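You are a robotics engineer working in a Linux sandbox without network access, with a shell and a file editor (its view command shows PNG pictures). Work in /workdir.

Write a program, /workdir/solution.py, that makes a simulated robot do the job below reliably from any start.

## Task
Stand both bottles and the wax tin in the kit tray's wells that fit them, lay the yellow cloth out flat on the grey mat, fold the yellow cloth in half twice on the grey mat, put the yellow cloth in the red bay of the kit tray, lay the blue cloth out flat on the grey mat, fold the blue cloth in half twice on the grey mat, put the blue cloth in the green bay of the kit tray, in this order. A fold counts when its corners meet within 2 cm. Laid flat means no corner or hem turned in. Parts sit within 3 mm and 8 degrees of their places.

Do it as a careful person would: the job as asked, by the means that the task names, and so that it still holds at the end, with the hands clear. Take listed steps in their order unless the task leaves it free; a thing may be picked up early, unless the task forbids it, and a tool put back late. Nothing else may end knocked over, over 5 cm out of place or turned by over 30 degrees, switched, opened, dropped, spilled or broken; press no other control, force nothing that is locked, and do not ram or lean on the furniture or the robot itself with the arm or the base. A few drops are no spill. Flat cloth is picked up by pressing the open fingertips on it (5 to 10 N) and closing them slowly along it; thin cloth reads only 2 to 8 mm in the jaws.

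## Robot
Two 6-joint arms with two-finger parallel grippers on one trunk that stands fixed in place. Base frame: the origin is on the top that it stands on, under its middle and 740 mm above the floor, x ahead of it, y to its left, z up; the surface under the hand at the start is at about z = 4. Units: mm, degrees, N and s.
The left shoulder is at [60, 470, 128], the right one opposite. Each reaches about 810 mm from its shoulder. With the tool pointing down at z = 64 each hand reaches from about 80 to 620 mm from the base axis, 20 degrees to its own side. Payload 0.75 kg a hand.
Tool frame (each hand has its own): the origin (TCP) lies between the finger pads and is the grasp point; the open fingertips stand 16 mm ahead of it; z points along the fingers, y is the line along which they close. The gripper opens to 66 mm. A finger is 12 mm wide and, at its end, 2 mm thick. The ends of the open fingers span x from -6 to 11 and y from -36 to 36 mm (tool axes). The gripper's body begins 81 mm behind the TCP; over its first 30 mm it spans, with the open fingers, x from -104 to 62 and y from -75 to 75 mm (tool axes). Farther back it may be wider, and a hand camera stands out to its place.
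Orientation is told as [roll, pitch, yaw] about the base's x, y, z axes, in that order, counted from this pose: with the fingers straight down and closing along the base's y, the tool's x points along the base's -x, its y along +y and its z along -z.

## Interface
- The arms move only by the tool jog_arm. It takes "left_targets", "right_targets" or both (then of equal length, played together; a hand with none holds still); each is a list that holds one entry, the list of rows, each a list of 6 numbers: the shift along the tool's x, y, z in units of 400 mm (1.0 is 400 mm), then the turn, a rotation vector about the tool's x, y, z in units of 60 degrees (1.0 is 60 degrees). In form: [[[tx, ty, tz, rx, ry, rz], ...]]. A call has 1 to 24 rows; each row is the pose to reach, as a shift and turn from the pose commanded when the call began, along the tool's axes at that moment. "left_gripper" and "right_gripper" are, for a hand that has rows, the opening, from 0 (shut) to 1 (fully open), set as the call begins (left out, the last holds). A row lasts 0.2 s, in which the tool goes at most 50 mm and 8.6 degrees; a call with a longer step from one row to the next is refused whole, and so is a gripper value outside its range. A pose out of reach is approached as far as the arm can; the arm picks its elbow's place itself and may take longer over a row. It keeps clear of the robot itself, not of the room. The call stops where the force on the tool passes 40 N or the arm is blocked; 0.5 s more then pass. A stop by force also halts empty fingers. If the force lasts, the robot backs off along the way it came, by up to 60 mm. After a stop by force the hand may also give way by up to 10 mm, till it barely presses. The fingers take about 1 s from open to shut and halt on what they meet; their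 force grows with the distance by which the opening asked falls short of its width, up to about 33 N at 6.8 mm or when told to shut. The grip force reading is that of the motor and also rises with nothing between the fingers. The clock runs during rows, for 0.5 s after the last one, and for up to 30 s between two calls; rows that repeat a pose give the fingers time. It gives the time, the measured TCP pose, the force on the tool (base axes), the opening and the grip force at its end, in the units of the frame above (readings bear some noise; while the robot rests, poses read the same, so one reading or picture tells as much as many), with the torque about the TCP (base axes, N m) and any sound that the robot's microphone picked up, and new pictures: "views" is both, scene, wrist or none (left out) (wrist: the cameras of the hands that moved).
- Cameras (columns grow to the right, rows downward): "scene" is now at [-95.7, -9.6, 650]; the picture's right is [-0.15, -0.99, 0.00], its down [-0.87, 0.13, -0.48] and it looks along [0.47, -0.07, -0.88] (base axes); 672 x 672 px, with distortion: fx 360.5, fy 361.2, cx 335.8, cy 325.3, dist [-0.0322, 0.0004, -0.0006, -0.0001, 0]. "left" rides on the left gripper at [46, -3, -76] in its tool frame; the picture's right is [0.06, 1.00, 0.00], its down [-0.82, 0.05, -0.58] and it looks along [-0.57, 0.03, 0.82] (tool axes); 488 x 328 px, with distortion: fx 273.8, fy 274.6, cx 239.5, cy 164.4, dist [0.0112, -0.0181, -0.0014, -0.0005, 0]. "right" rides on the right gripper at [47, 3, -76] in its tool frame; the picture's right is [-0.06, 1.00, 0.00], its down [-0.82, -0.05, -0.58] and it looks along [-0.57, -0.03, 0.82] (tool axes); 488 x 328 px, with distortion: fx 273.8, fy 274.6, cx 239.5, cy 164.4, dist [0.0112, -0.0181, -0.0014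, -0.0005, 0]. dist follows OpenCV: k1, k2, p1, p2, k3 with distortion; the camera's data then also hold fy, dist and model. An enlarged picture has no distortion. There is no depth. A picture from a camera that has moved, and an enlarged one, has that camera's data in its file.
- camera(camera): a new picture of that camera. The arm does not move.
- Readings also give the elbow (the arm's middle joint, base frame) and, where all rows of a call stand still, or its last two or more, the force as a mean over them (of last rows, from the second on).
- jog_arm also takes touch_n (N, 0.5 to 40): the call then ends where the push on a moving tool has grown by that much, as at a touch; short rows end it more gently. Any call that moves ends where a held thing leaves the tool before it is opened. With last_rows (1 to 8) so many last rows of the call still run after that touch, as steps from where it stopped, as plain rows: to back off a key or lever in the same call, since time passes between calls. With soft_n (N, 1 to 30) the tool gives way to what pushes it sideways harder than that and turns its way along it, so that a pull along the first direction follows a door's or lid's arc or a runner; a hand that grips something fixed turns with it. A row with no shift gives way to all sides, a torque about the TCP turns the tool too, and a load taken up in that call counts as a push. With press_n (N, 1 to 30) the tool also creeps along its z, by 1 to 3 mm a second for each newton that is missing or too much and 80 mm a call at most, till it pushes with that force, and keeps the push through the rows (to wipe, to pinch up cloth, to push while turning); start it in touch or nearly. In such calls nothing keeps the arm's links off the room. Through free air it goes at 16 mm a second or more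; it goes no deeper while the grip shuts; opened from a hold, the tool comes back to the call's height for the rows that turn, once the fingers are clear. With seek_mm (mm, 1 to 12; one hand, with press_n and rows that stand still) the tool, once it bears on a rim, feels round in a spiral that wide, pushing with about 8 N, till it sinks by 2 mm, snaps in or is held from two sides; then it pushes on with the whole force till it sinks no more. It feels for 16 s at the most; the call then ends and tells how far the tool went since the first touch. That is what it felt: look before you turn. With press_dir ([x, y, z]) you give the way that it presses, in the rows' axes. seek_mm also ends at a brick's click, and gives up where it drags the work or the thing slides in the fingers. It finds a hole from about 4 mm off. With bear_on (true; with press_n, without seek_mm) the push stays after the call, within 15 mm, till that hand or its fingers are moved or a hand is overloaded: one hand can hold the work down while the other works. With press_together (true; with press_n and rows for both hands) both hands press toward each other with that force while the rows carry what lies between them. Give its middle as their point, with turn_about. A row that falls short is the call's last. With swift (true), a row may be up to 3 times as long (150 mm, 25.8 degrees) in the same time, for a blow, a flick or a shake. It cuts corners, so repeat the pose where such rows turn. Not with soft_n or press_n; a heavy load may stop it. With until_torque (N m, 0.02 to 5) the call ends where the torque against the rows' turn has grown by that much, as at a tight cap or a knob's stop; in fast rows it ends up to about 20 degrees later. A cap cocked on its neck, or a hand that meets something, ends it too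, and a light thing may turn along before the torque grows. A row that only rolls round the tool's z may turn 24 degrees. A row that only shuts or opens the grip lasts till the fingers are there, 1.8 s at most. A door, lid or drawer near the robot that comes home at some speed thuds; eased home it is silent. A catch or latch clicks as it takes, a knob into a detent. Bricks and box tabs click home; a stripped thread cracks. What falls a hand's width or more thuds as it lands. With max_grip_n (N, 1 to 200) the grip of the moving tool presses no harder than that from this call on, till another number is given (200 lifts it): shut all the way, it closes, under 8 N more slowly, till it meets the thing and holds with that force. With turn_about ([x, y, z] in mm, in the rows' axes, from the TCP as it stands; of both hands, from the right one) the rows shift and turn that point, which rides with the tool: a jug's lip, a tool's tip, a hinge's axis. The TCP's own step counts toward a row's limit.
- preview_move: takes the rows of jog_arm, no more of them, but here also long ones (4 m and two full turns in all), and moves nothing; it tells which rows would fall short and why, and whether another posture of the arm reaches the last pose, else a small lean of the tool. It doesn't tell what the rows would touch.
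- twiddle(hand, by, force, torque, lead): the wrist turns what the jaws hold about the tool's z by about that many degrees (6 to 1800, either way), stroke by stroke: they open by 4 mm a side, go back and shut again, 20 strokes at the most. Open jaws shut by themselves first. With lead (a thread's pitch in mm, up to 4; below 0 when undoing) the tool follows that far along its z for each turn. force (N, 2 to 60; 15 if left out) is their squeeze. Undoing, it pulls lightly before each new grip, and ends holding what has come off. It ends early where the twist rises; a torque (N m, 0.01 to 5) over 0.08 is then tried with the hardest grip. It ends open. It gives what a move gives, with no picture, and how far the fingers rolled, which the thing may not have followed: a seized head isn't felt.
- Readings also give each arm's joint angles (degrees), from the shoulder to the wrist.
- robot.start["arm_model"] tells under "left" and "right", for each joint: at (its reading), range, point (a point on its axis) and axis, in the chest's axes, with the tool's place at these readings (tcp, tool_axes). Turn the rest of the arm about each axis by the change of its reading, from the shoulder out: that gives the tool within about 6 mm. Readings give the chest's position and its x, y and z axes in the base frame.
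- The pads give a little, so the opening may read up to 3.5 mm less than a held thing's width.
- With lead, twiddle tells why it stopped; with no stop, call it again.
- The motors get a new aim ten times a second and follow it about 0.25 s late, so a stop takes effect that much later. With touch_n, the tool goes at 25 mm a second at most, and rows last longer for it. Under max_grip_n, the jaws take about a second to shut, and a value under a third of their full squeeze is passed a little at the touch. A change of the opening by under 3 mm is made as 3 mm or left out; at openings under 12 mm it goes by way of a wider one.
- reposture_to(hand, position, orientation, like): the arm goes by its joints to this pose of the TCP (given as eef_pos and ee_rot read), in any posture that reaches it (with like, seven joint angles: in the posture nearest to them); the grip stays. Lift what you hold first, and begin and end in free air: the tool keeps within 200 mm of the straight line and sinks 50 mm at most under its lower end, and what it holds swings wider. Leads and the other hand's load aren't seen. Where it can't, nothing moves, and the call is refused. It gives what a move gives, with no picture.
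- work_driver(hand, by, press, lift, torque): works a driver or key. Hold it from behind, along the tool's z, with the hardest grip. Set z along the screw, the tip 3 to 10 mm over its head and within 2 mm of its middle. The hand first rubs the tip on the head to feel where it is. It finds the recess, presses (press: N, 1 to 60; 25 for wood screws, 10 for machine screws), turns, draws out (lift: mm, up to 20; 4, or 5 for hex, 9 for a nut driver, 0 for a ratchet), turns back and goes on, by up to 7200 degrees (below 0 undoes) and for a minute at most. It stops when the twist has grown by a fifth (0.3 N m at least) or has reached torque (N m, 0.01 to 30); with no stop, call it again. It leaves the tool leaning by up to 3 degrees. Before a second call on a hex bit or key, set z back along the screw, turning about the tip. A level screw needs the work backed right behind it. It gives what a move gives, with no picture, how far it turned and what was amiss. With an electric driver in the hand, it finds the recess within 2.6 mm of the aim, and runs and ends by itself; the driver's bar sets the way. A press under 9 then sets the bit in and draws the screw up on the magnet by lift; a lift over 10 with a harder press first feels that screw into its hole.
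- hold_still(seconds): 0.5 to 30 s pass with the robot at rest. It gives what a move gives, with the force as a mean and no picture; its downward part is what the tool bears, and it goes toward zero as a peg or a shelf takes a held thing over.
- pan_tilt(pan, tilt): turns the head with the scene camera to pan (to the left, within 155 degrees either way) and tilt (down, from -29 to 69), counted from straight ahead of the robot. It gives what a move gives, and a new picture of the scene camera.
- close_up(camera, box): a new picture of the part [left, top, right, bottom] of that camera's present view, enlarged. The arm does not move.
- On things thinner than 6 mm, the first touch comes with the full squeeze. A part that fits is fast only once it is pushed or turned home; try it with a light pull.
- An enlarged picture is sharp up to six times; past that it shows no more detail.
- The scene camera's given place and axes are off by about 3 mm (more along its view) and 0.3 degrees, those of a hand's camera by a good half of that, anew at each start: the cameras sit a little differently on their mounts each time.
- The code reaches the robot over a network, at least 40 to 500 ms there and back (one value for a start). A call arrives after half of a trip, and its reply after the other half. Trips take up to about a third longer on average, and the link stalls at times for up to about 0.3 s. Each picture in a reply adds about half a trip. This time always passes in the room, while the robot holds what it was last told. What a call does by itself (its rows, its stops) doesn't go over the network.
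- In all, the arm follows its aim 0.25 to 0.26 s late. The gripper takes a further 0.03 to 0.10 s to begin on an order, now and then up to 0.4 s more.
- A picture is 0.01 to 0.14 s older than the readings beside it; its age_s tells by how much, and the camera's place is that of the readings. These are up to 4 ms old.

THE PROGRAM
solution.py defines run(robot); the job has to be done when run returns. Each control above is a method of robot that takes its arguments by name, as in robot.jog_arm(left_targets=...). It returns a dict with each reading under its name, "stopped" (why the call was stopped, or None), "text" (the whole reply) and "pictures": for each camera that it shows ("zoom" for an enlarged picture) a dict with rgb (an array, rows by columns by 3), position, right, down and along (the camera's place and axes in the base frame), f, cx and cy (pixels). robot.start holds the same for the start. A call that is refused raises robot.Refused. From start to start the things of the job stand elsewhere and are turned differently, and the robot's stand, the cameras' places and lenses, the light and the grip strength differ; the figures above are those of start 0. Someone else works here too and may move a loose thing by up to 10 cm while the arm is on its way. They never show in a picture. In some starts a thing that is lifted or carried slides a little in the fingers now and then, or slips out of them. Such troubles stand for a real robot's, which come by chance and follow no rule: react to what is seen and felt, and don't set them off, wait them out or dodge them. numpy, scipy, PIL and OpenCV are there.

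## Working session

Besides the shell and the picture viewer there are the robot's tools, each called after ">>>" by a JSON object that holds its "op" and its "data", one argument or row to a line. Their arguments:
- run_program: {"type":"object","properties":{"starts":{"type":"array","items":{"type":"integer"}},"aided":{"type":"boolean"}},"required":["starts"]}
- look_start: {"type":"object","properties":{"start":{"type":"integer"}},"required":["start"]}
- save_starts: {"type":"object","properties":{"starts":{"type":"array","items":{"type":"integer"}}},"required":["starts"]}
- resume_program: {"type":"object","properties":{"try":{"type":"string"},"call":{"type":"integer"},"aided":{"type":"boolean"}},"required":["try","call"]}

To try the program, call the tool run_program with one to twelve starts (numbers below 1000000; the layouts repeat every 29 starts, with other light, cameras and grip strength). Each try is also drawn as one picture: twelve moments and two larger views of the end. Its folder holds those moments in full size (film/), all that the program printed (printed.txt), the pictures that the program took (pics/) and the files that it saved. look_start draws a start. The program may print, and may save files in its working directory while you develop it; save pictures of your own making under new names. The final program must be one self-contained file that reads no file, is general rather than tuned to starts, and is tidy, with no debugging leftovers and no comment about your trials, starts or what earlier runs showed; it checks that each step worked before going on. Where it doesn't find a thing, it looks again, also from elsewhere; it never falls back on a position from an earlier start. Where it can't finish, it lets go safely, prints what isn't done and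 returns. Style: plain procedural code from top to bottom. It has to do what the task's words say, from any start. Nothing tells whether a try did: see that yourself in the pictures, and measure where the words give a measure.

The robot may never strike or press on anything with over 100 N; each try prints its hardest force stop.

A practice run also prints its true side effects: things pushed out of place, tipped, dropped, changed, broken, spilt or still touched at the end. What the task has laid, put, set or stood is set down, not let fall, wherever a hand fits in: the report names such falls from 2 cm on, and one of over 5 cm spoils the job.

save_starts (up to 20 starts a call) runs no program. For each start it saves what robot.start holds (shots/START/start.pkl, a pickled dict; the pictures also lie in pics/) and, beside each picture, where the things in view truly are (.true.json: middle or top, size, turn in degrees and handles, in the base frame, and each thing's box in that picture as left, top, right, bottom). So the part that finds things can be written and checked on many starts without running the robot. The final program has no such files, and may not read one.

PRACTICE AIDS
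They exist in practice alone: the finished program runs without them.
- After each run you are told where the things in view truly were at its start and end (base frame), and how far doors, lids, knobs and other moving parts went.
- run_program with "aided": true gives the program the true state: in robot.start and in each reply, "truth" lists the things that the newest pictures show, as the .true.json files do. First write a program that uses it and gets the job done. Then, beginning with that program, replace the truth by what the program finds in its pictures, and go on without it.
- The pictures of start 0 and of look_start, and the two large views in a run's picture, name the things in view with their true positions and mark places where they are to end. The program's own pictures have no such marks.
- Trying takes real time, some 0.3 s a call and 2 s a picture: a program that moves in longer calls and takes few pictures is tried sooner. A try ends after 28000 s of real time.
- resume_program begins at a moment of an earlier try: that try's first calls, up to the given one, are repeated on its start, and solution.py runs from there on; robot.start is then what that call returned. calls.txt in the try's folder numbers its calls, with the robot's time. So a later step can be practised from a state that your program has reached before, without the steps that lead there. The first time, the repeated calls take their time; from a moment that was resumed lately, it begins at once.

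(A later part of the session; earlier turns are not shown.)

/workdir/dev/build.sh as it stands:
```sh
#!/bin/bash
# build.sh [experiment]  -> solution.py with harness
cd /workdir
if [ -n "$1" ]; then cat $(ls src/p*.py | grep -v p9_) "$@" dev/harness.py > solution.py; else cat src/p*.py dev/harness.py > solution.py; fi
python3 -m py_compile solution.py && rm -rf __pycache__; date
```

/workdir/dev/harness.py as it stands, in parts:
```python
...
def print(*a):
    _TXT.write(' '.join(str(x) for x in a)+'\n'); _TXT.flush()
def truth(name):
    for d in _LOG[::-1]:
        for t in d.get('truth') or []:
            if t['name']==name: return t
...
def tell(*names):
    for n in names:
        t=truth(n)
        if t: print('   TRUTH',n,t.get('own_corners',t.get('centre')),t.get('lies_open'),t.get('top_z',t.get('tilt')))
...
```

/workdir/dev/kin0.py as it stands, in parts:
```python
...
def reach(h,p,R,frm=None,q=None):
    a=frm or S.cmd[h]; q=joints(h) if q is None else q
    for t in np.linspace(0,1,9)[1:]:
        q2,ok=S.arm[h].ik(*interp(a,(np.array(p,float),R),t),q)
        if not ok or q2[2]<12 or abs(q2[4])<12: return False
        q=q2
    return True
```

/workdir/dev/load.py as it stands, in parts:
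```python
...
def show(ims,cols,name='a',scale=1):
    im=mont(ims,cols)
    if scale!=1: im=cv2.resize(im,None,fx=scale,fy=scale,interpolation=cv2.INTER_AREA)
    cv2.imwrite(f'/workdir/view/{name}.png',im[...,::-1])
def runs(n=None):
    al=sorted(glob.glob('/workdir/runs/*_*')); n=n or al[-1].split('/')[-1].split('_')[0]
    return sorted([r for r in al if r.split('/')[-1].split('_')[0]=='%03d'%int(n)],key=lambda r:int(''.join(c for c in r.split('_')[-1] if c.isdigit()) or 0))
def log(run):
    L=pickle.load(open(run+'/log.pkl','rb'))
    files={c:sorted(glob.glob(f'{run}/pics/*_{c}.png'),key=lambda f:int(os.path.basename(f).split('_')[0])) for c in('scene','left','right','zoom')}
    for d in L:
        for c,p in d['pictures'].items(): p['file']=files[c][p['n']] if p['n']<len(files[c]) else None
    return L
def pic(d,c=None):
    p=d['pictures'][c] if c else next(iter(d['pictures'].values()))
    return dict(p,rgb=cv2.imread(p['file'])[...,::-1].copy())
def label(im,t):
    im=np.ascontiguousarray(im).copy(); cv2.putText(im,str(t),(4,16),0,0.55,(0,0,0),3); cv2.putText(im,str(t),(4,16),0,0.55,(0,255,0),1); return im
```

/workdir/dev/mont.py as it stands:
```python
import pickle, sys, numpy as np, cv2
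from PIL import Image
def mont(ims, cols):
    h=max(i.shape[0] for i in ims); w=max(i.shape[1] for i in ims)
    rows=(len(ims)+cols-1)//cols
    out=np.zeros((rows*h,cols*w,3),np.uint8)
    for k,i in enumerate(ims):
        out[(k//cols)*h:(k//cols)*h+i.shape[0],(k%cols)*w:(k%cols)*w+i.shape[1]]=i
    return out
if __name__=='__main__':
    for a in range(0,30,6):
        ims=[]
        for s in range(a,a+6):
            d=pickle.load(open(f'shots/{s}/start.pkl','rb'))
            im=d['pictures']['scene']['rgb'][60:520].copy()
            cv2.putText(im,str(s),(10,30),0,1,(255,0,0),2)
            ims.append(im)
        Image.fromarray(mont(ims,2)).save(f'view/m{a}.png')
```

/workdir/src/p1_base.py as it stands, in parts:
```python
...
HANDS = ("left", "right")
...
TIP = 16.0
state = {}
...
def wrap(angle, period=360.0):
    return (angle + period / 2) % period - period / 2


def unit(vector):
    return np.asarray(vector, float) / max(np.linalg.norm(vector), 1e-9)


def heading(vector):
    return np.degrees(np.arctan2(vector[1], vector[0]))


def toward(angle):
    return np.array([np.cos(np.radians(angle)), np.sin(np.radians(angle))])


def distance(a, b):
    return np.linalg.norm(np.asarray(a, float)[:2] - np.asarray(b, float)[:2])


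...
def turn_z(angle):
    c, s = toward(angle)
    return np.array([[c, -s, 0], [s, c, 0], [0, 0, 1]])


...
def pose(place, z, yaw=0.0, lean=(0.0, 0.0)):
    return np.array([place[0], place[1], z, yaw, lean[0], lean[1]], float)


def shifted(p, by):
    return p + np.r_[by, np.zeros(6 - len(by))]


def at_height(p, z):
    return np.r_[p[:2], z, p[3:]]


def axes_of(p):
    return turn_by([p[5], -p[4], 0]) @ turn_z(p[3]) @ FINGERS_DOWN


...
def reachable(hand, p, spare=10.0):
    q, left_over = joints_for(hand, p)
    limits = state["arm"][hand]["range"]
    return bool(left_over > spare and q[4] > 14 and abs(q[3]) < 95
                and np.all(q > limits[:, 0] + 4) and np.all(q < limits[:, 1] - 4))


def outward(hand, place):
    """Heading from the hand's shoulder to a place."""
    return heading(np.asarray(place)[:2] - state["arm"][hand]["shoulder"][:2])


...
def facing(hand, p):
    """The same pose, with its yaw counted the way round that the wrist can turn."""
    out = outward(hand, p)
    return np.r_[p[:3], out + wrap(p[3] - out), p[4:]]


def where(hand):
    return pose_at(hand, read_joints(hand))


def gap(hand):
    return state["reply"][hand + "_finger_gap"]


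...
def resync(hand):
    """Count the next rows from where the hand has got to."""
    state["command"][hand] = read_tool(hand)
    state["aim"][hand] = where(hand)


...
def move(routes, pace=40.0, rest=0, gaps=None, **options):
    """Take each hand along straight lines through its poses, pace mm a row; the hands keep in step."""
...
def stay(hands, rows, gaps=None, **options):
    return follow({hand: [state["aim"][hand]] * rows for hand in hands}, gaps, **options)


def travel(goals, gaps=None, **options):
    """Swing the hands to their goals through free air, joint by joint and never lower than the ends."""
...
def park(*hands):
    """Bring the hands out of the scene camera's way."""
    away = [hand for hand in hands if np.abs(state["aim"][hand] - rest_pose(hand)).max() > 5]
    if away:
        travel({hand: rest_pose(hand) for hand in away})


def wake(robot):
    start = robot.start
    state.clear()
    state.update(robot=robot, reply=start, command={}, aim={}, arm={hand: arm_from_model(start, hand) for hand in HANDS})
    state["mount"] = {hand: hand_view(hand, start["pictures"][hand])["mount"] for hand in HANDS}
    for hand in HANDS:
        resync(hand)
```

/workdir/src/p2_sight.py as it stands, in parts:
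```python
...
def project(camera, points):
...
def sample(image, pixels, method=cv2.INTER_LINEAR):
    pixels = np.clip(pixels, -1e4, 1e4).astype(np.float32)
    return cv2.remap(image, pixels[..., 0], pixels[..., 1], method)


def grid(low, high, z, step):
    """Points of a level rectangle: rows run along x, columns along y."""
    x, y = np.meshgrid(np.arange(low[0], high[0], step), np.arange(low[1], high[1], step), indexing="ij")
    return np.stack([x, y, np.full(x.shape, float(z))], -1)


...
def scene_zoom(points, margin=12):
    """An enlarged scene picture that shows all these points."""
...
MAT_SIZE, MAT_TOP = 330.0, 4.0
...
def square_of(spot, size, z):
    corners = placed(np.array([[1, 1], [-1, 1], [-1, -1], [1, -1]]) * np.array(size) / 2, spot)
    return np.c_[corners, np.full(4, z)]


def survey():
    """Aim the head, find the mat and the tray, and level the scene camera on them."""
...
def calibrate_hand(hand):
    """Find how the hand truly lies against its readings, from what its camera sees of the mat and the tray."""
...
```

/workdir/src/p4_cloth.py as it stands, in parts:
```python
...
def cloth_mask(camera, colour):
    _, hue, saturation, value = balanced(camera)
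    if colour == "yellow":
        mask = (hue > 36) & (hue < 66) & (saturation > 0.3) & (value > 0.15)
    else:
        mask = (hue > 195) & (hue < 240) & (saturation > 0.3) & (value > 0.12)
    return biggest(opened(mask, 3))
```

```bash
cd /workdir; for f in runs/009*/log.txt; do awk '/TRIAL/{p=1;print} p&&/^#[0-9]+ (stay|move)/&&!/settle/{c++; if(c>=2&&c<=6)print} /RESULT/{p=0;c=0}' $f | sed -E 's/ t=[0-9.]+//; s/stopped in row . .left hand.: //' | cut -c1-135; done | head -72; cat > dev/t7.py <<'E'
from load import *
ims=[]
for r in runs(9):
    L=log(r); V=[d for d in L if 'left' in d['pictures'] and 'calibrate_hand' not in d['stack']][1:]
    for i in range(0,len(V),3):
        ims+=[label(pic(d)['rgb'][10:250,90:400],f"{r[-2:]}.{i//3} g{d['left_finger_gap']}") for d in V[i:i+3]]
show(ims[:36],6,scale=.85)
E
python3 dev/t7.py
```

```text
   TRIAL 2 kind 2 35 40 90
#57 move  w=3 left:7 |l n7 [323.6 263.3  16.9 -95.5   0.2  -0.1] F[-0.5, -0.6, -0.5] g39.8/0.0 STOP the force on the tool changed by as
#58 stay  w=2 |l n2 [324.6 262.2  16.9 -95.6   0.4  -0.5] F[-1.2, 0.6, 11.4] g40.1/0.5
#59 stay  w=8 left:8 |l n2 [325.1 261.7  16.7 -95.5   0.6  -0.5] F[-2.8, 2.3, 10.0] g2.0/32.7
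#60 stay  w=3 |l n2 [325.1 261.7  16.7 -95.5   0.6  -0.5] F[-3.5, 2.9, 11.1] g2.0/33.4
#61 move  w=7 left:9 |l n4 [317.9 267.9  57.5 -95.4  -1.4   1. ] F[0.2, -1.4, -6.5] g2.0/33.0
   TRIAL 3 kind 2 35 40 90
#70 move  w=3 left:10 |l n7 [344.3 423.8  16.8  50.6  -0.   -0.1] F[-2.3, 0.5, 0.4] g39.8/0.0 STOP the force on the tool changed by as 
#71 stay  w=2 |l n2 [345.7 423.7  16.3  50.6   0.3  -0.1] F[-3.1, 1.1, 12.5] g40.1/0.5
#72 stay  w=14 left:11 |l n2 [347.  422.6  16.5  50.6   0.5  -0.1] F[-4.7, 0.1, 11.2] g2.0/6.5
#73 stay  w=2 |l n2 [347.  422.6  16.5  50.6   0.5  -0.1] F[-4.8, 1.1, 11.1] g2.0/6.0
#74 move  w=3 left:12 |l n4 [337.7 425.4  60.6  50.6  -1.4   0.1] F[0.3, -0.3, -7.4] g1.7/5.5
   TRIAL 2 kind 2 35 40 90
#86 move  w=1 left:13 |l n7 [337.7 265.6  26.5 -54.3  -0.4   0.5] F[-1.6, 1.0, -4.8] g39.8/0.0 STOP the force on the tool changed by as
#87 stay  w=1 |l n2 [339.5 264.7  26.4 -54.3   0.    0.1] F[1.2, -0.3, 1.3] g39.8/0.0
#88 stay  w=2 left:14 |l n2 [340.9 263.2  24.2 -54.3   0.7  -0.3] F[1.1, 0.2, 3.9] g0.0/25.8
#89 stay  w=2 |l n2 [340.4 263.5  23.5 -54.3   0.5  -0.2] F[-1.0, 1.0, 2.1] g0.0/25.7
#90 move  w=2 left:15 |l n4 [333.3 267.9  59.3 -54.5  -1.6   1.2] F[-0.2, -0.3, -6.9] g0.0/25.9
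   TRIAL 3 kind 1 35 45 0
#102 move  w=3 left:16 |l n7 [343.9 442.3  31.9 -30.2  -0.9  -0.1] F[3.4, -0.6, -6.7] g44.9/0.0 STOP the force on the tool changed by a
#103 stay  w=2 |l n2 [346.  442.1  31.9 -30.2  -0.3  -0.1] F[3.2, -0.3, 1.6] g44.9/0.1
#104 stay  w=2 left:17 |l n2 [347.6 441.9  30.7 -30.2   0.5  -0.2] F[2.3, 0.7, 4.9] g0.0/16.1
#105 stay  w=1 |l n2 [347.3 441.9  30.4 -30.2   0.5  -0.2] F[2.5, 0.2, 4.1] g0.0/15.9
#106 move  w=1 left:18 |l n3 [341.4 441.3  60.8 -29.6  -1.2   0.3] F[0.0, 1.0, -6.0] g0.0/16.5
   TRIAL 2 kind 3 22 50 90
#56 move  w=3 left:7 |l n7 [ 243.6  156.4   16.2 -112.9    0.3   -0.6] F[-0.5, 0.4, 0.7] g46.8/0.5 STOP the force on the tool changed b
#57 stay  w=2 |l n2 [ 244.3  155.7   16.3 -112.9    0.5   -0.8] F[0.5, 1.2, 8.9] g50.0/0.1
#58 stay  w=4 left:8 |l n2 [ 244.   154.6   15.9 -113.     0.6   -1. ] F[-2.9, 2.8, 11.4] g1.9/19.7
#59 stay  w=3 |l n2 [ 244.   154.6   15.9 -113.     0.6   -1. ] F[-2.5, 2.8, 12.8] g1.9/20.2
#60 move  w=6 left:9 |l n4 [ 241.1  162.6   55.7 -112.7   -0.8    1.6] F[-0.6, -0.8, -5.9] g1.9/19.4
   TRIAL 2 kind 1 35 45 0
#73 move  w=1 left:10 |l n7 [254.9 158.   33.2 -21.8  -0.1  -0. ] F[1.3, -1.9, -2.1] g44.7/0.1 STOP the force on the tool changed by as
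#74 stay  w=1 |l n2 [255.4 157.1  33.2 -21.8   0.   -0.2] F[-1.3, 3.3, 3.8] g44.7/0.1
#75 stay  w=2 left:11 |l n2 [255.2 154.7  31.1 -21.9   0.7  -0.7] F[1.2, -1.2, 4.9] g0.0/10.6
#76 stay  w=1 |l n2 [255.1 154.9  30.7 -21.9   0.6  -0.6] F[1.2, -1.1, 4.5] g0.0/10.6
#77 move  w=1 left:12 |l n3 [252.4 163.7  57.1 -22.1  -1.1   1.2] F[0.3, -0.4, -6.5] g0.0/10.1
   TRIAL 2 kind 2 35 40 90
#55 move  w=1 left:7 |l n7 [ 293.6  233.5   32.1 -114.3   -0.4    0.4] F[2.1, -1.5, -3.9] g39.9/0.0 STOP the force on the tool changed 
#56 stay  w=1 |l n2 [ 294.5  232.7   32.  -114.3   -0.     0.2] F[2.6, -1.3, 1.7] g39.9/0.0
#57 stay  w=1 left:8 |l n2 [ 295.2  232.    31.2 -114.4    0.2   -0. ] F[1.2, -1.4, 5.2] g0.0/23.7
#58 stay  w=1 |l n2 [ 295.1  232.1   31.  -114.4    0.1    0. ] F[1.9, -0.2, 4.1] g0.0/23.4
#59 move  w=1 left:9 |l n3 [ 291.7  235.5   60.6 -114.    -1.2    1.4] F[-0.4, 0.0, -7.3] g0.0/23.6
   TRIAL 2 kind 2 35 40 90
#69 move  w=3 left:10 |l n7 [ 294.3  230.7   17.7 -114.5    0.1   -0.2] F[-0.8, 0.7, -0.1] g39.9/0.0 STOP the force on the tool changed
#70 stay  w=2 |l n2 [ 295.3  229.9   17.5 -114.5    0.3   -0.4] F[-1.3, 1.5, 13.0] g40.3/1.4
#71 stay  w=15 left:11 |l n2 [ 295.4  229.    17.4 -114.6    0.3   -0.6] F[-1.4, 0.9, 10.1] g2.3/6.3
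#72 stay  w=3 |l n2 [ 295.4  229.    17.4 -114.6    0.3   -0.6] F[-1.4, 1.5, 11.7] g2.3/6.5
#73 move  w=4 left:12 |l n4 [ 290.2  235.5   57.8 -114.3   -1.2    1.2] F[-0.1, 0.2, -7.3] g2.1/5.7
   TRIAL 2 kind 2 35 40 90
#61 move  w=3 left:7 |l n7 [ 141.   171.7   20.1 -124.3    0.1   -0.1] F[1.3, -4.0, -2.6] g40.2/0.4 STOP the force on the tool changed 
#62 stay  w=2 |l n2 [ 140.3  173.4   19.1 -124.2   -0.1    0.5] F[-0.5, 3.4, 6.4] g39.9/0.1
#63 stay  w=5 left:8 |l n2 [ 141.6  171.    17.2 -124.1   -0.    -0.1] F[-0.3, 0.9, 11.6] g0.0/26.1
#64 stay  w=2 |l n2 [ 141.6  171.    17.2 -124.1   -0.    -0.1] F[-0.1, 1.1, 11.4] g0.0/25.8
#65 move  w=3 left:9 |l n4 [ 138.8  178.4   59.  -124.2   -0.5    1.8] F[0.6, 0.2, -7.0] g0.0/25.7
   TRIAL 3 kind 2 35 40 90
#74 move  w=3 left:10 |l n7 [231.4 290.6  17.5  35.2  -0.1   0.1] F[0.2, 0.6, 0.5] g40.1/0.2 STOP the force on the tool changed by as m
#75 stay  w=2 |l n2 [232.3 290.1  17.7  34.6  -0.2  -0.2] F[-0.1, 0.0, 9.1] g40.1/0.2
#76 stay  w=16 left:11 |l n2 [232.6 289.9  17.6  35.   -0.1  -0.3] F[-1.7, 1.7, 11.3] g2.5/5.1
#77 stay  w=3 |l n2 [232.6 289.8  17.6  35.   -0.1  -0.3] F[-1.0, 1.0, 11.3] g2.5/4.6
#78 move  w=4 left:12 |l n4 [228.9 292.8  60.9  34.7  -1.    1. ] F[-1.2, -0.4, -7.0] g1.7/33.1
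   TRIAL 2 kind 0 20 45 0
#90 move  w=1 left:13 |l n7 [126.6 166.   32.3 -35.9  -0.1  -0.2] F[0.9, -2.8, -3.8] g44.7/0.1 STOP the force on the tool changed by as
#91 stay  w=1 |l n2 [126.9 164.   32.2 -35.9   0.   -0.7] F[-0.5, -2.7, 2.2] g44.7/0.1
#92 stay  w=1 left:14 |l n2 [127.5 163.4  29.9 -36.    0.1  -1. ] F[0.1, -1.5, 4.1] g0.0/17.5
#93 stay  w=1 |l n2 [127.5 163.6  29.6 -36.    0.   -1. ] F[0.3, -1.7, 4.5] g0.0/17.6
#94 move  w=1 left:15 |l n3 [125.2 173.8  60.6 -35.8  -0.4   1.4] F[0.0, 1.0, -6.9] g0.0/17.7
   TRIAL 3 kind 2 35 40 90
#104 move  w=2 left:16 |l n7 [244.2 301.   17.7  29.6  -0.1   0.1] F[-0.7, 0.0, -0.6] g40.0/0.1 STOP the force on the tool changed by a
#105 stay  w=2 |l n2 [244.9 300.4  17.6  29.6   0.2  -0.2] F[-1.9, 0.7, 10.5] g40.1/0.5
#106 stay  w=11 left:17 |l n2 [245.  300.4  17.6  29.6   0.2  -0.2] F[-1.3, -0.2, 11.2] g2.6/7.3
#107 stay  w=2 |l n2 [245.  300.4  17.6  29.6   0.2  -0.2] F[-0.7, 0.7, 11.5] g2.6/7.8
#108 move  w=3 left:18 |l n4 [241.1 306.3  62.   29.1  -1.2   1. ] F[-0.7, 0.2, -6.6] g2.5/7.4
```

View /workdir/view/a.png

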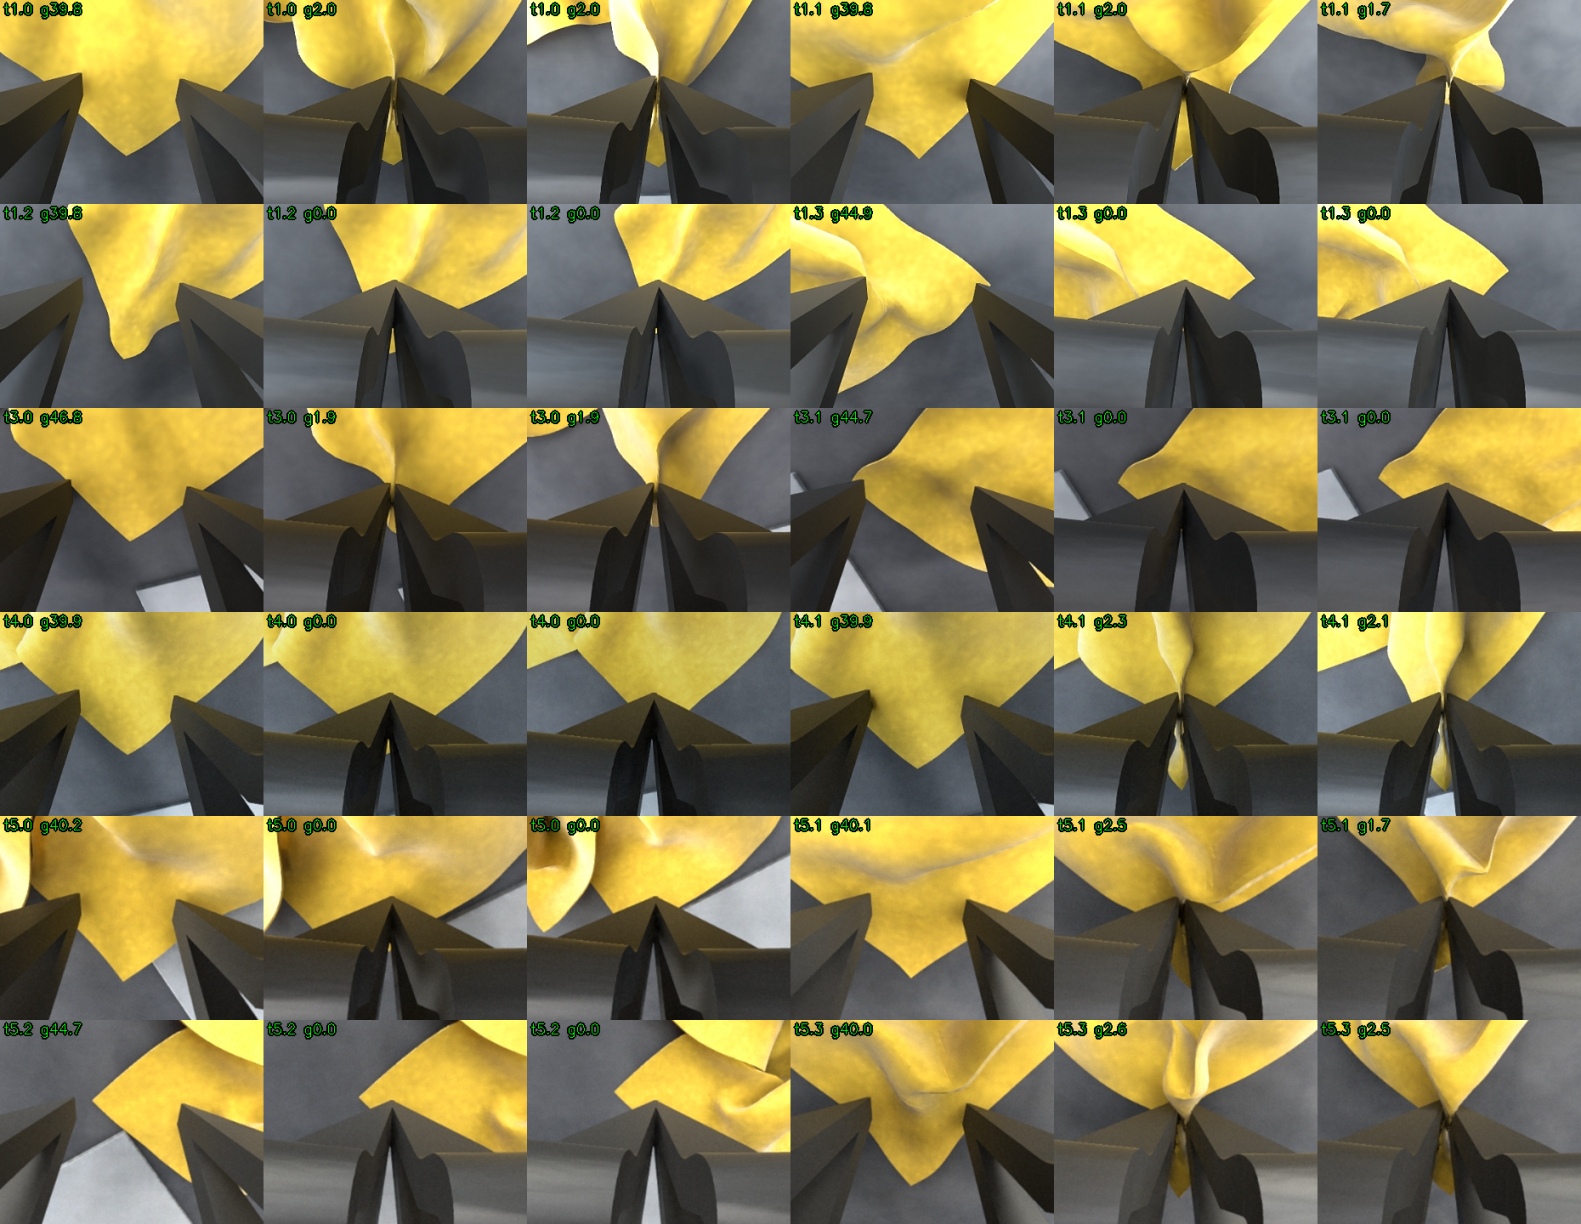

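```bash
cd /workdir; cat >> src/p1_base.py <<'E'


def settle(goals, within=1.5, tries=2):
    """Correct the hands until their readings agree with the goals."""
    for _ in range(tries):
        off = {hand: goal for hand, goal in goals.items() if np.linalg.norm((goal - where(hand))[:3]) > within}
        if not off:
            return
        for hand in off:
            resync(hand)
        move(off)
E
cat > src/p5_hold.py <<'E'


# ---------------------------------------------------------------- holding cloth

def tip_pose(point, yaw, lean=(0.0, 0.0)):
    """The pose whose fingertips are at point."""
    p = pose(point, point[2], yaw, lean)
    return shifted(p, -TIP * axes_of(p)[:, 2])


def tip_of(p):
    return p[:3] + TIP * axes_of(p)[:, 2]


def holding_pose(hand, point, yaw, least=0):
    """Fingertips at point, leaning away from the shoulder no more than the reach asks."""
    for lean in range(least, 76, 3):
        p = tip_pose(point, yaw, lean * toward(outward(hand, point)))
        if reachable(hand, p, 14):
            return p
    return p


def pinch_pose(hand, point, closing, yaw_wanted=None):
    """Both fingertips level at point, closing along the heading given; None if that is out of reach."""
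    out = outward(hand, point)
    near = out if yaw_wanted is None else yaw_wanted
    yaw = near + wrap(closing + 90 - near, 180)
    way = toward(yaw) * np.sign(toward(yaw) @ toward(out))
    for lean in range(0, 41, 4):
        p = tip_pose(point + np.array([0, 0, 6 * np.sin(np.radians(lean))]), yaw, lean * way)
        if reachable(hand, p, 14) and reachable(hand, shifted(p, [0, 0, 70]), 4):
            return p
    return None


def surface(place):
    """Height of the top under a place: the mat or the table."""
    mat = state["mat"]
    local = turn_z(-mat[2])[:2, :2] @ (np.asarray(place)[:2] - mat[:2])
    return MAT_TOP if np.abs(local).max() < MAT_SIZE / 2 else 0.0


def press(hand, rows, gaps=None, force=5, **options):
    downward = (axes_of(state["aim"][hand]).T @ [0, 0, -1]).round(4).tolist()
    stay([hand], rows, gaps, press_n=force, press_dir=downward, **options)


def pinch(hand, p, width):
    """Press the open fingertips on the cloth at p and close them along it. True if cloth is in the jaws."""
    above = shifted(p, [0, 0, 70])
    travel({hand: above}, {hand: width})
    resync(hand)
    move({hand: shifted(p, [0, 0, 14])}, pace=25)
    resync(hand)
    move({hand: shifted(p, [0, 0, -2])}, pace=8)
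    press(hand, 4, views="wrist")
    press(hand, 2, {hand: 0}, views="wrist")
    return gap(hand) > 0.25
E
cat > dev/e5.py <<'E'
def setup(robot):
    wake(robot); park(*HANDS); survey()
    for h in HANDS[::-1]: calibrate_hand(h)
    state['shift']=np.r_[state['mat'][:2]-truth('grey mat')['top'][:2],0]
def look(colour,pts):
    cam=scene_zoom(pts); tell(colour+' cloth'); return cam
def true_corner(cam,colour,i):
    c=np.array(truth(colour+' cloth')['own_corners'][i])+state['shift']
    P=grid(c[:2]-25,c[:2]+25,c[2],1.0); m=(sample(cloth_mask(cam,colour).astype(np.uint8),project(cam,P))>0)&(np.linalg.norm(P-c,axis=2)<25)
    return c,(unit(P[m].mean(0)[:2]-c[:2]) if m.any() else np.array([1.,0])),m.sum()/1963
def corner_pinch(h,c,d,kind):
    inset,width,angs=[(18,44,(0,)),(28,44,(90,)),(20,44,(45,-45))][kind]
    for a in angs+(0,45,-45,90,22,-22,67,-67):
        xy=c[:2]+inset*d; p=pinch_pose(h,np.r_[xy,surface(xy)],heading(d)+a)
        if p is not None:
            ok=pinch(h,p,width); print('   PINCH',h,kind,a,ok,gap(h)); return ok,wrap(heading(d)-p[3])
    print('   no reach'); return False,0
def run(robot):
    setup(robot)
    k=int(abs(robot.start['left_eef_pos'][1])*10+abs(robot.start['right_eef_pos'][1])*10)
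    colour=('yellow','blue')[k%2]; kind=(k//2)%2; print('   CASE',colour,kind)
    t=truth(colour+' cloth'); cam=look(colour,square_of(np.r_[t['centre'][:2],0],(300,300),0))
    C=[true_corner(cam,colour,i) for i in range(4)]
    i=min(range(4),key=lambda i:abs(C[i][2]-.25)+C[i][0][2]/100+(distance(C[i][0],[60,470])>600))
    ok,rel=corner_pinch('left',*C[i][:2],kind)
    if not ok: return
    h='left'; a=state['aim'][h]
    yaw=facing(h,pose((300,100),0,-150-rel))[3]; yaw=np.clip(yaw,-57-100,-57+100)
    move({h:[at_height(a,120),holding_pose(h,[*(a[:2]*.7+[60,30]),330],(a[3]+yaw)/2),holding_pose(h,[190,-30,420],yaw)]},pace=30)
    look(colour,[[190,-230,0],[190,170,0],[190,-30,430]])
    move({h:[holding_pose(h,[215,-20,340],yaw),holding_pose(h,[420,110,90],yaw),holding_pose(h,[490,160,50],yaw)]},pace=25)
    cam=look(colour,square_of([330,40,0],(400,360),0))
    C=[true_corner(cam,colour,j) for j in range(4)]
    j=min(((i+1)%4,(i+3)%4),key=lambda i:abs(C[i][2]-.25)+C[i][0][2]/100); print('   second',j,C[j])
    ok,rel2=corner_pinch('right',*C[j][:2],kind)
    if not ok: return
    m=state['mat']; half=(300-2*(16,24)[kind])/2
    yl=np.clip(facing('left',pose((350,130),0,-135-rel))[3],-50-110,-50+110); yr=np.clip(facing('right',pose((350,-130),0,135-rel2))[3],50-110,50+110)
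    def both(x,z,w=half): return {'left':holding_pose('left',[x,m[1]+w,z],yl),'right':holding_pose('right',[x,m[1]-w,z],yr)}
    def route(*a): return {h:[b[h] for b in a] for h in HANDS}
    move({h:at_height(state['aim'][h],100) for h in HANDS},pace=25)
    move(route(both(m[0]-50,230,half-25),both(m[0]-170,330)),pace=25)
    look(colour,[[m[0]-170,-200,0],[m[0]-170,200,0],[m[0]-170,-200,340],[m[0]-170,200,340]])
    move(route(both(m[0]-160,280),both(m[0]-100,215),both(m[0]+70,50),both(m[0]+half,12)),pace=20)
    look(colour,square_of(m,(400,400),0))
    stay(HANDS,4,{h:30 for h in HANDS})
    move({h:shifted(state['aim'][h],[0,0,70]) for h in HANDS},pace=20); park(*HANDS)
    look(colour,square_of(m,(400,400),0))
E
dev/build.sh dev/e5.py; python3 - <<'E'
import pickle
for s in range(20):
    d=pickle.load(open(f'shots/{s}/start.pkl','rb')); k=int(abs(d['left_eef_pos'][1])*10+abs(d['right_eef_pos'][1])*10); print(s,k%2,(k//2)%2,end='; ')
E
```

```text
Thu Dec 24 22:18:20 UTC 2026
0 1 1; 1 0 1; 2 0 1; 3 0 1; 4 0 1; 5 0 1; 6 0 0; 7 0 1; 8 1 0; 9 1 1; 10 1 0; 11 0 1; 12 1 0; 13 0 0; 14 1 0; 15 0 1; 16 1 0; 17 0 1; 18 1 1; 19 1 0; 
```

```bash
cd /workdir; ls; ls src dev; cat src/p1_base.py
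```

```text
dev
pics
runs
shots
solution.py
src
start0
view
dev:
build.sh
cal.pkl
e1.py
e2.py
e3.py
e4.py
e5.py
edge.py
geo.py
harness.py
kin0.py
lib0.py
load.py
m.py
mont.py
t1.py
t2.py
t3.py
t4.py
t5.py
t6.py
t7.py

src:
p1_base.py
p2_sight.py
p4_cloth.py
p5_hold.py
"""Stock the care kit: stand the bottles and the tin in their wells, then spread, fold and stow both cloths.

Lengths are in mm and angles in degrees. A hand's pose is [x, y, z, yaw, lean x, lean y]: the place of the
TCP, the heading that its camera faces, and the way that the fingers lean from straight down.
"""
import cv2
import numpy as np
from scipy.optimize import least_squares
from scipy.spatial.transform import Rotation

HANDS = ("left", "right")
SIDE = {"left": 1.0, "right": -1.0}
FINGERS_DOWN = np.diag([-1.0, 1.0, -1.0])
REAL_JOINTS = [0, 1, 3, 4, 5, 6]
FULL_GAP = 66.0
TIP = 16.0

state = {}


class GiveUp(Exception):
    """A step cannot be finished."""


# ---------------------------------------------------------------- geometry

def wrap(angle, period=360.0):
    return (angle + period / 2) % period - period / 2


def unit(vector):
    return np.asarray(vector, float) / max(np.linalg.norm(vector), 1e-9)


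def heading(vector):
    return np.degrees(np.arctan2(vector[1], vector[0]))


def toward(angle):
    return np.array([np.cos(np.radians(angle)), np.sin(np.radians(angle))])


def distance(a, b):
    return np.linalg.norm(np.asarray(a, float)[:2] - np.asarray(b, float)[:2])


def turn_y(angle):
    c, s = toward(angle)
    return np.array([[c, 0, s], [0, 1, 0], [-s, 0, c]])


def turn_z(angle):
    c, s = toward(angle)
    return np.array([[c, -s, 0], [s, c, 0], [0, 0, 1]])


def turn_by(vector):
    return Rotation.from_rotvec(np.radians(vector)).as_matrix()


def pose(place, z, yaw=0.0, lean=(0.0, 0.0)):
    return np.array([place[0], place[1], z, yaw, lean[0], lean[1]], float)


def shifted(p, by):
    return p + np.r_[by, np.zeros(6 - len(by))]


def at_height(p, z):
    return np.r_[p[:2], z, p[3:]]


def axes_of(p):
    return turn_by([p[5], -p[4], 0]) @ turn_z(p[3]) @ FINGERS_DOWN


# ---------------------------------------------------------------- kinematics

def arm_from_model(start, hand):
    """Link lengths of an arm. Its errors (joint zeros, seat, camera mount) are found by calibrate_hand."""
    model = start["arm_model"][hand]
    points = np.array(model["point"])
    upper = points[3] - points[1]
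    return {"shoulder": points[1] + start["chest position"],
            "upper": np.linalg.norm(upper),
            "crook": heading([upper[2], upper[:2] @ toward(-SIDE[hand] * model["at"][0])]) - model["at"][1],
            "fore": np.linalg.norm(points[5] - points[3]),
            "hand": np.linalg.norm(np.array(model["tcp"]) - points[5]),
            "range": np.array(model["range"])[REAL_JOINTS],
            "errors": np.zeros(17)}


def forward(hand, q):
    """Place and axes of the tool that the joint angles q stand for."""
    arm, s = state["arm"][hand], -SIDE[hand]
    waist = turn_z(s * q[0])
    fore = waist @ turn_y(q[1] + q[2])
    axes = fore @ turn_z(s * q[3]) @ turn_y(q[4]) @ turn_z(s * q[5])
    elbow = arm["shoulder"] + arm["upper"] * (waist @ turn_y(q[1] + arm["crook"]))[:, 2]
    return elbow + arm["fore"] * fore[:, 2] + arm["hand"] * axes[:, 2], axes


def inverse(hand, place, axes):
    """Joint angles (elbow up) for a tool pose, and by how much the wrist is within the arm's reach."""
    arm, s = state["arm"][hand], -SIDE[hand]
    wrist = place - arm["hand"] * axes[:, 2] - arm["shoulder"]
    a, b, far = arm["upper"], arm["fore"], np.linalg.norm(wrist)
    slope = np.degrees(np.arccos(wrist[2] / far))
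    upper = slope - np.degrees(np.arccos(np.clip((a * a + far * far - b * b) / (2 * a * far), -1, 1)))
    fore = slope + np.degrees(np.arccos(np.clip((b * b + far * far - a * a) / (2 * b * far), -1, 1)))
    rest = (turn_z(heading(wrist)) @ turn_y(fore)).T @ axes
    q = [s * heading(wrist), upper - arm["crook"], fore - upper + arm["crook"], s * heading(rest[:, 2]),
         np.degrees(np.arccos(np.clip(rest[2, 2], -1, 1))), s * heading([-rest[2, 0], rest[2, 1]])]
    return np.array(q), a + b - far


def true_tool(hand, q, errors=None):
    """Where the tool truly is when the joints read q."""
    arm = state["arm"][hand]
    errors = arm["errors"] if errors is None else errors
    place, axes = forward(hand, q + errors[:6])
    seat = turn_by([errors[9], errors[10], 0])
    return arm["shoulder"] + errors[6:9] + seat @ (place - arm["shoulder"]), seat @ axes


def joints_for(hand, p):
    """The joint readings at which the tool truly has the pose p, and the reach that is left."""
    arm = state["arm"][hand]
    errors = arm["errors"]
    seat = turn_by([errors[9], errors[10], 0])
    place = arm["shoulder"] + seat.T @ (p[:3] - arm["shoulder"] - errors[6:9])
    q, spare = inverse(hand, place, seat.T @ axes_of(p))
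    return q - errors[:6], spare


def reachable(hand, p, spare=10.0):
    q, left_over = joints_for(hand, p)
    limits = state["arm"][hand]["range"]
    return bool(left_over > spare and q[4] > 14 and abs(q[3]) < 95
                and np.all(q > limits[:, 0] + 4) and np.all(q < limits[:, 1] - 4))


def outward(hand, place):
    """Heading from the hand's shoulder to a place."""
    return heading(np.asarray(place)[:2] - state["arm"][hand]["shoulder"][:2])


def read_tool(hand):
    reply = state["reply"]
    axes = Rotation.from_euler("xyz", reply[hand + "_ee_rot"], degrees=True).as_matrix() @ FINGERS_DOWN
    return np.array(reply[hand + "_eef_pos"], float), axes


def read_joints(hand):
    return inverse(hand, *read_tool(hand))[0]


def pose_at(hand, q):
    """The hand's true pose at the joint readings q."""
    place, axes = true_tool(hand, q)
    lean = unit(axes[:2, 2]) * np.degrees(np.arccos(np.clip(-axes[2, 2], -1, 1)))
    upright = turn_by([-lean[1], lean[0], 0]) @ axes
    return facing(hand, np.r_[place, heading(-upright[:, 0]), lean])


def facing(hand, p):
    """The same pose, with its yaw counted the way round that the wrist can turn."""
    out = outward(hand, p)
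    return np.r_[p[:3], out + wrap(p[3] - out), p[4:]]


def where(hand):
    return pose_at(hand, read_joints(hand))


def gap(hand):
    return state["reply"][hand + "_finger_gap"]


# ---------------------------------------------------------------- motion

def resync(hand):
    """Count the next rows from where the hand has got to."""
    state["command"][hand] = read_tool(hand)
    state["aim"][hand] = where(hand)


def follow(paths, gaps=None, **options):
    """Play one pose a row for each hand in paths. Returns why the robot stopped early, or None."""
    views = options.pop("views", None)
    count = len(next(iter(paths.values())))
    for first in range(0, count, 24):
        order, goals = dict(options), {}
        for hand, path in paths.items():
            place, axes = state["command"][hand]
            goals[hand] = [forward(hand, joints_for(hand, p)[0]) for p in path[first:first + 24]]
            order[hand + "_targets"] = [[
                np.r_[axes.T @ (to - place) / 400, Rotation.from_matrix(axes.T @ turn).as_rotvec(degrees=True) / 60]
                .round(6).tolist() for to, turn in goals[hand]]]
            if gaps and hand in gaps:
                order[hand + "_gripper"] = float(np.clip(gaps[hand] / FULL_GAP, 0, 1))
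        if views and first + 24 >= count:
            order["views"] = views
        state["reply"] = state["robot"].jog_arm(**order)
        for hand, path in paths.items():
            state["command"][hand] = goals[hand][-1]
            state["aim"][hand] = np.array(path[first:first + 24][-1], float)
            if state["reply"]["stopped"] or "press_n" in options or "soft_n" in options:
                resync(hand)
        if state["reply"]["stopped"]:
            return state["reply"]["stopped"]
    return None


def rows_between(a, b, pace):
    turn = Rotation.from_matrix(axes_of(a).T @ axes_of(b)).magnitude()
    turn = max(np.degrees(turn), np.hypot(b[3] - a[3], np.linalg.norm(b[4:] - a[4:])))
    return max(1, int(np.ceil(max(np.linalg.norm(b[:3] - a[:3]) / pace, turn / 6.5))))


def move(routes, pace=40.0, rest=0, gaps=None, **options):
    """Take each hand along straight lines through its poses, pace mm a row; the hands keep in step."""
    routes = {hand: np.vstack([state["aim"][hand], route]) for hand, route in routes.items()}
    paths = {hand: [] for hand in routes}
    for leg in range(len(next(iter(routes.values()))) - 1):
        rows = max(rows_between(route[leg], route[leg + 1], pace) for route in routes.values())
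        for hand, route in routes.items():
            paths[hand] += list(np.linspace(route[leg], route[leg + 1], rows + 1)[1:])
    return follow({hand: path + path[-1:] * rest for hand, path in paths.items()}, gaps, **options)


def stay(hands, rows, gaps=None, **options):
    return follow({hand: [state["aim"][hand]] * rows for hand in hands}, gaps, **options)


def travel(goals, gaps=None, **options):
    """Swing the hands to their goals through free air, joint by joint and never lower than the ends."""
    ends = {hand: (joints_for(hand, state["aim"][hand])[0], joints_for(hand, goal)[0]) for hand, goal in goals.items()}
    for rows in range(1, 100):
        paths = {hand: np.array([pose_at(hand, q) for q in np.linspace(*ends[hand], rows + 1)]) for hand in goals}
        for path in paths.values():
            path[:, 2] = np.maximum(path[:, 2], np.linspace(path[0, 2], path[-1, 2], rows + 1))
        if all(rows_between(a, b, 42) == 1 for path in paths.values() for a, b in zip(path, path[1:])):
            break
    return follow({hand: list(path[1:]) for hand, path in paths.items()}, gaps, **options)


def rest_pose(hand):
    place = state["arm"][hand]["shoulder"][:2] + [180, -30 * SIDE[hand]]
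    return pose(place, 270, outward(hand, place))


def park(*hands):
    """Bring the hands out of the scene camera's way."""
    away = [hand for hand in hands if np.abs(state["aim"][hand] - rest_pose(hand)).max() > 5]
    if away:
        travel({hand: rest_pose(hand) for hand in away})


def wake(robot):
    start = robot.start
    state.clear()
    state.update(robot=robot, reply=start, command={}, aim={}, arm={hand: arm_from_model(start, hand) for hand in HANDS})
    state["mount"] = {hand: hand_view(hand, start["pictures"][hand])["mount"] for hand in HANDS}
    for hand in HANDS:
        resync(hand)


def settle(goals, within=1.5, tries=2):
    """Correct the hands until their readings agree with the goals."""
    for _ in range(tries):
        off = {hand: goal for hand, goal in goals.items() if np.linalg.norm((goal - where(hand))[:3]) > within}
        if not off:
            return
        for hand in off:
            resync(hand)
        move(off)
```

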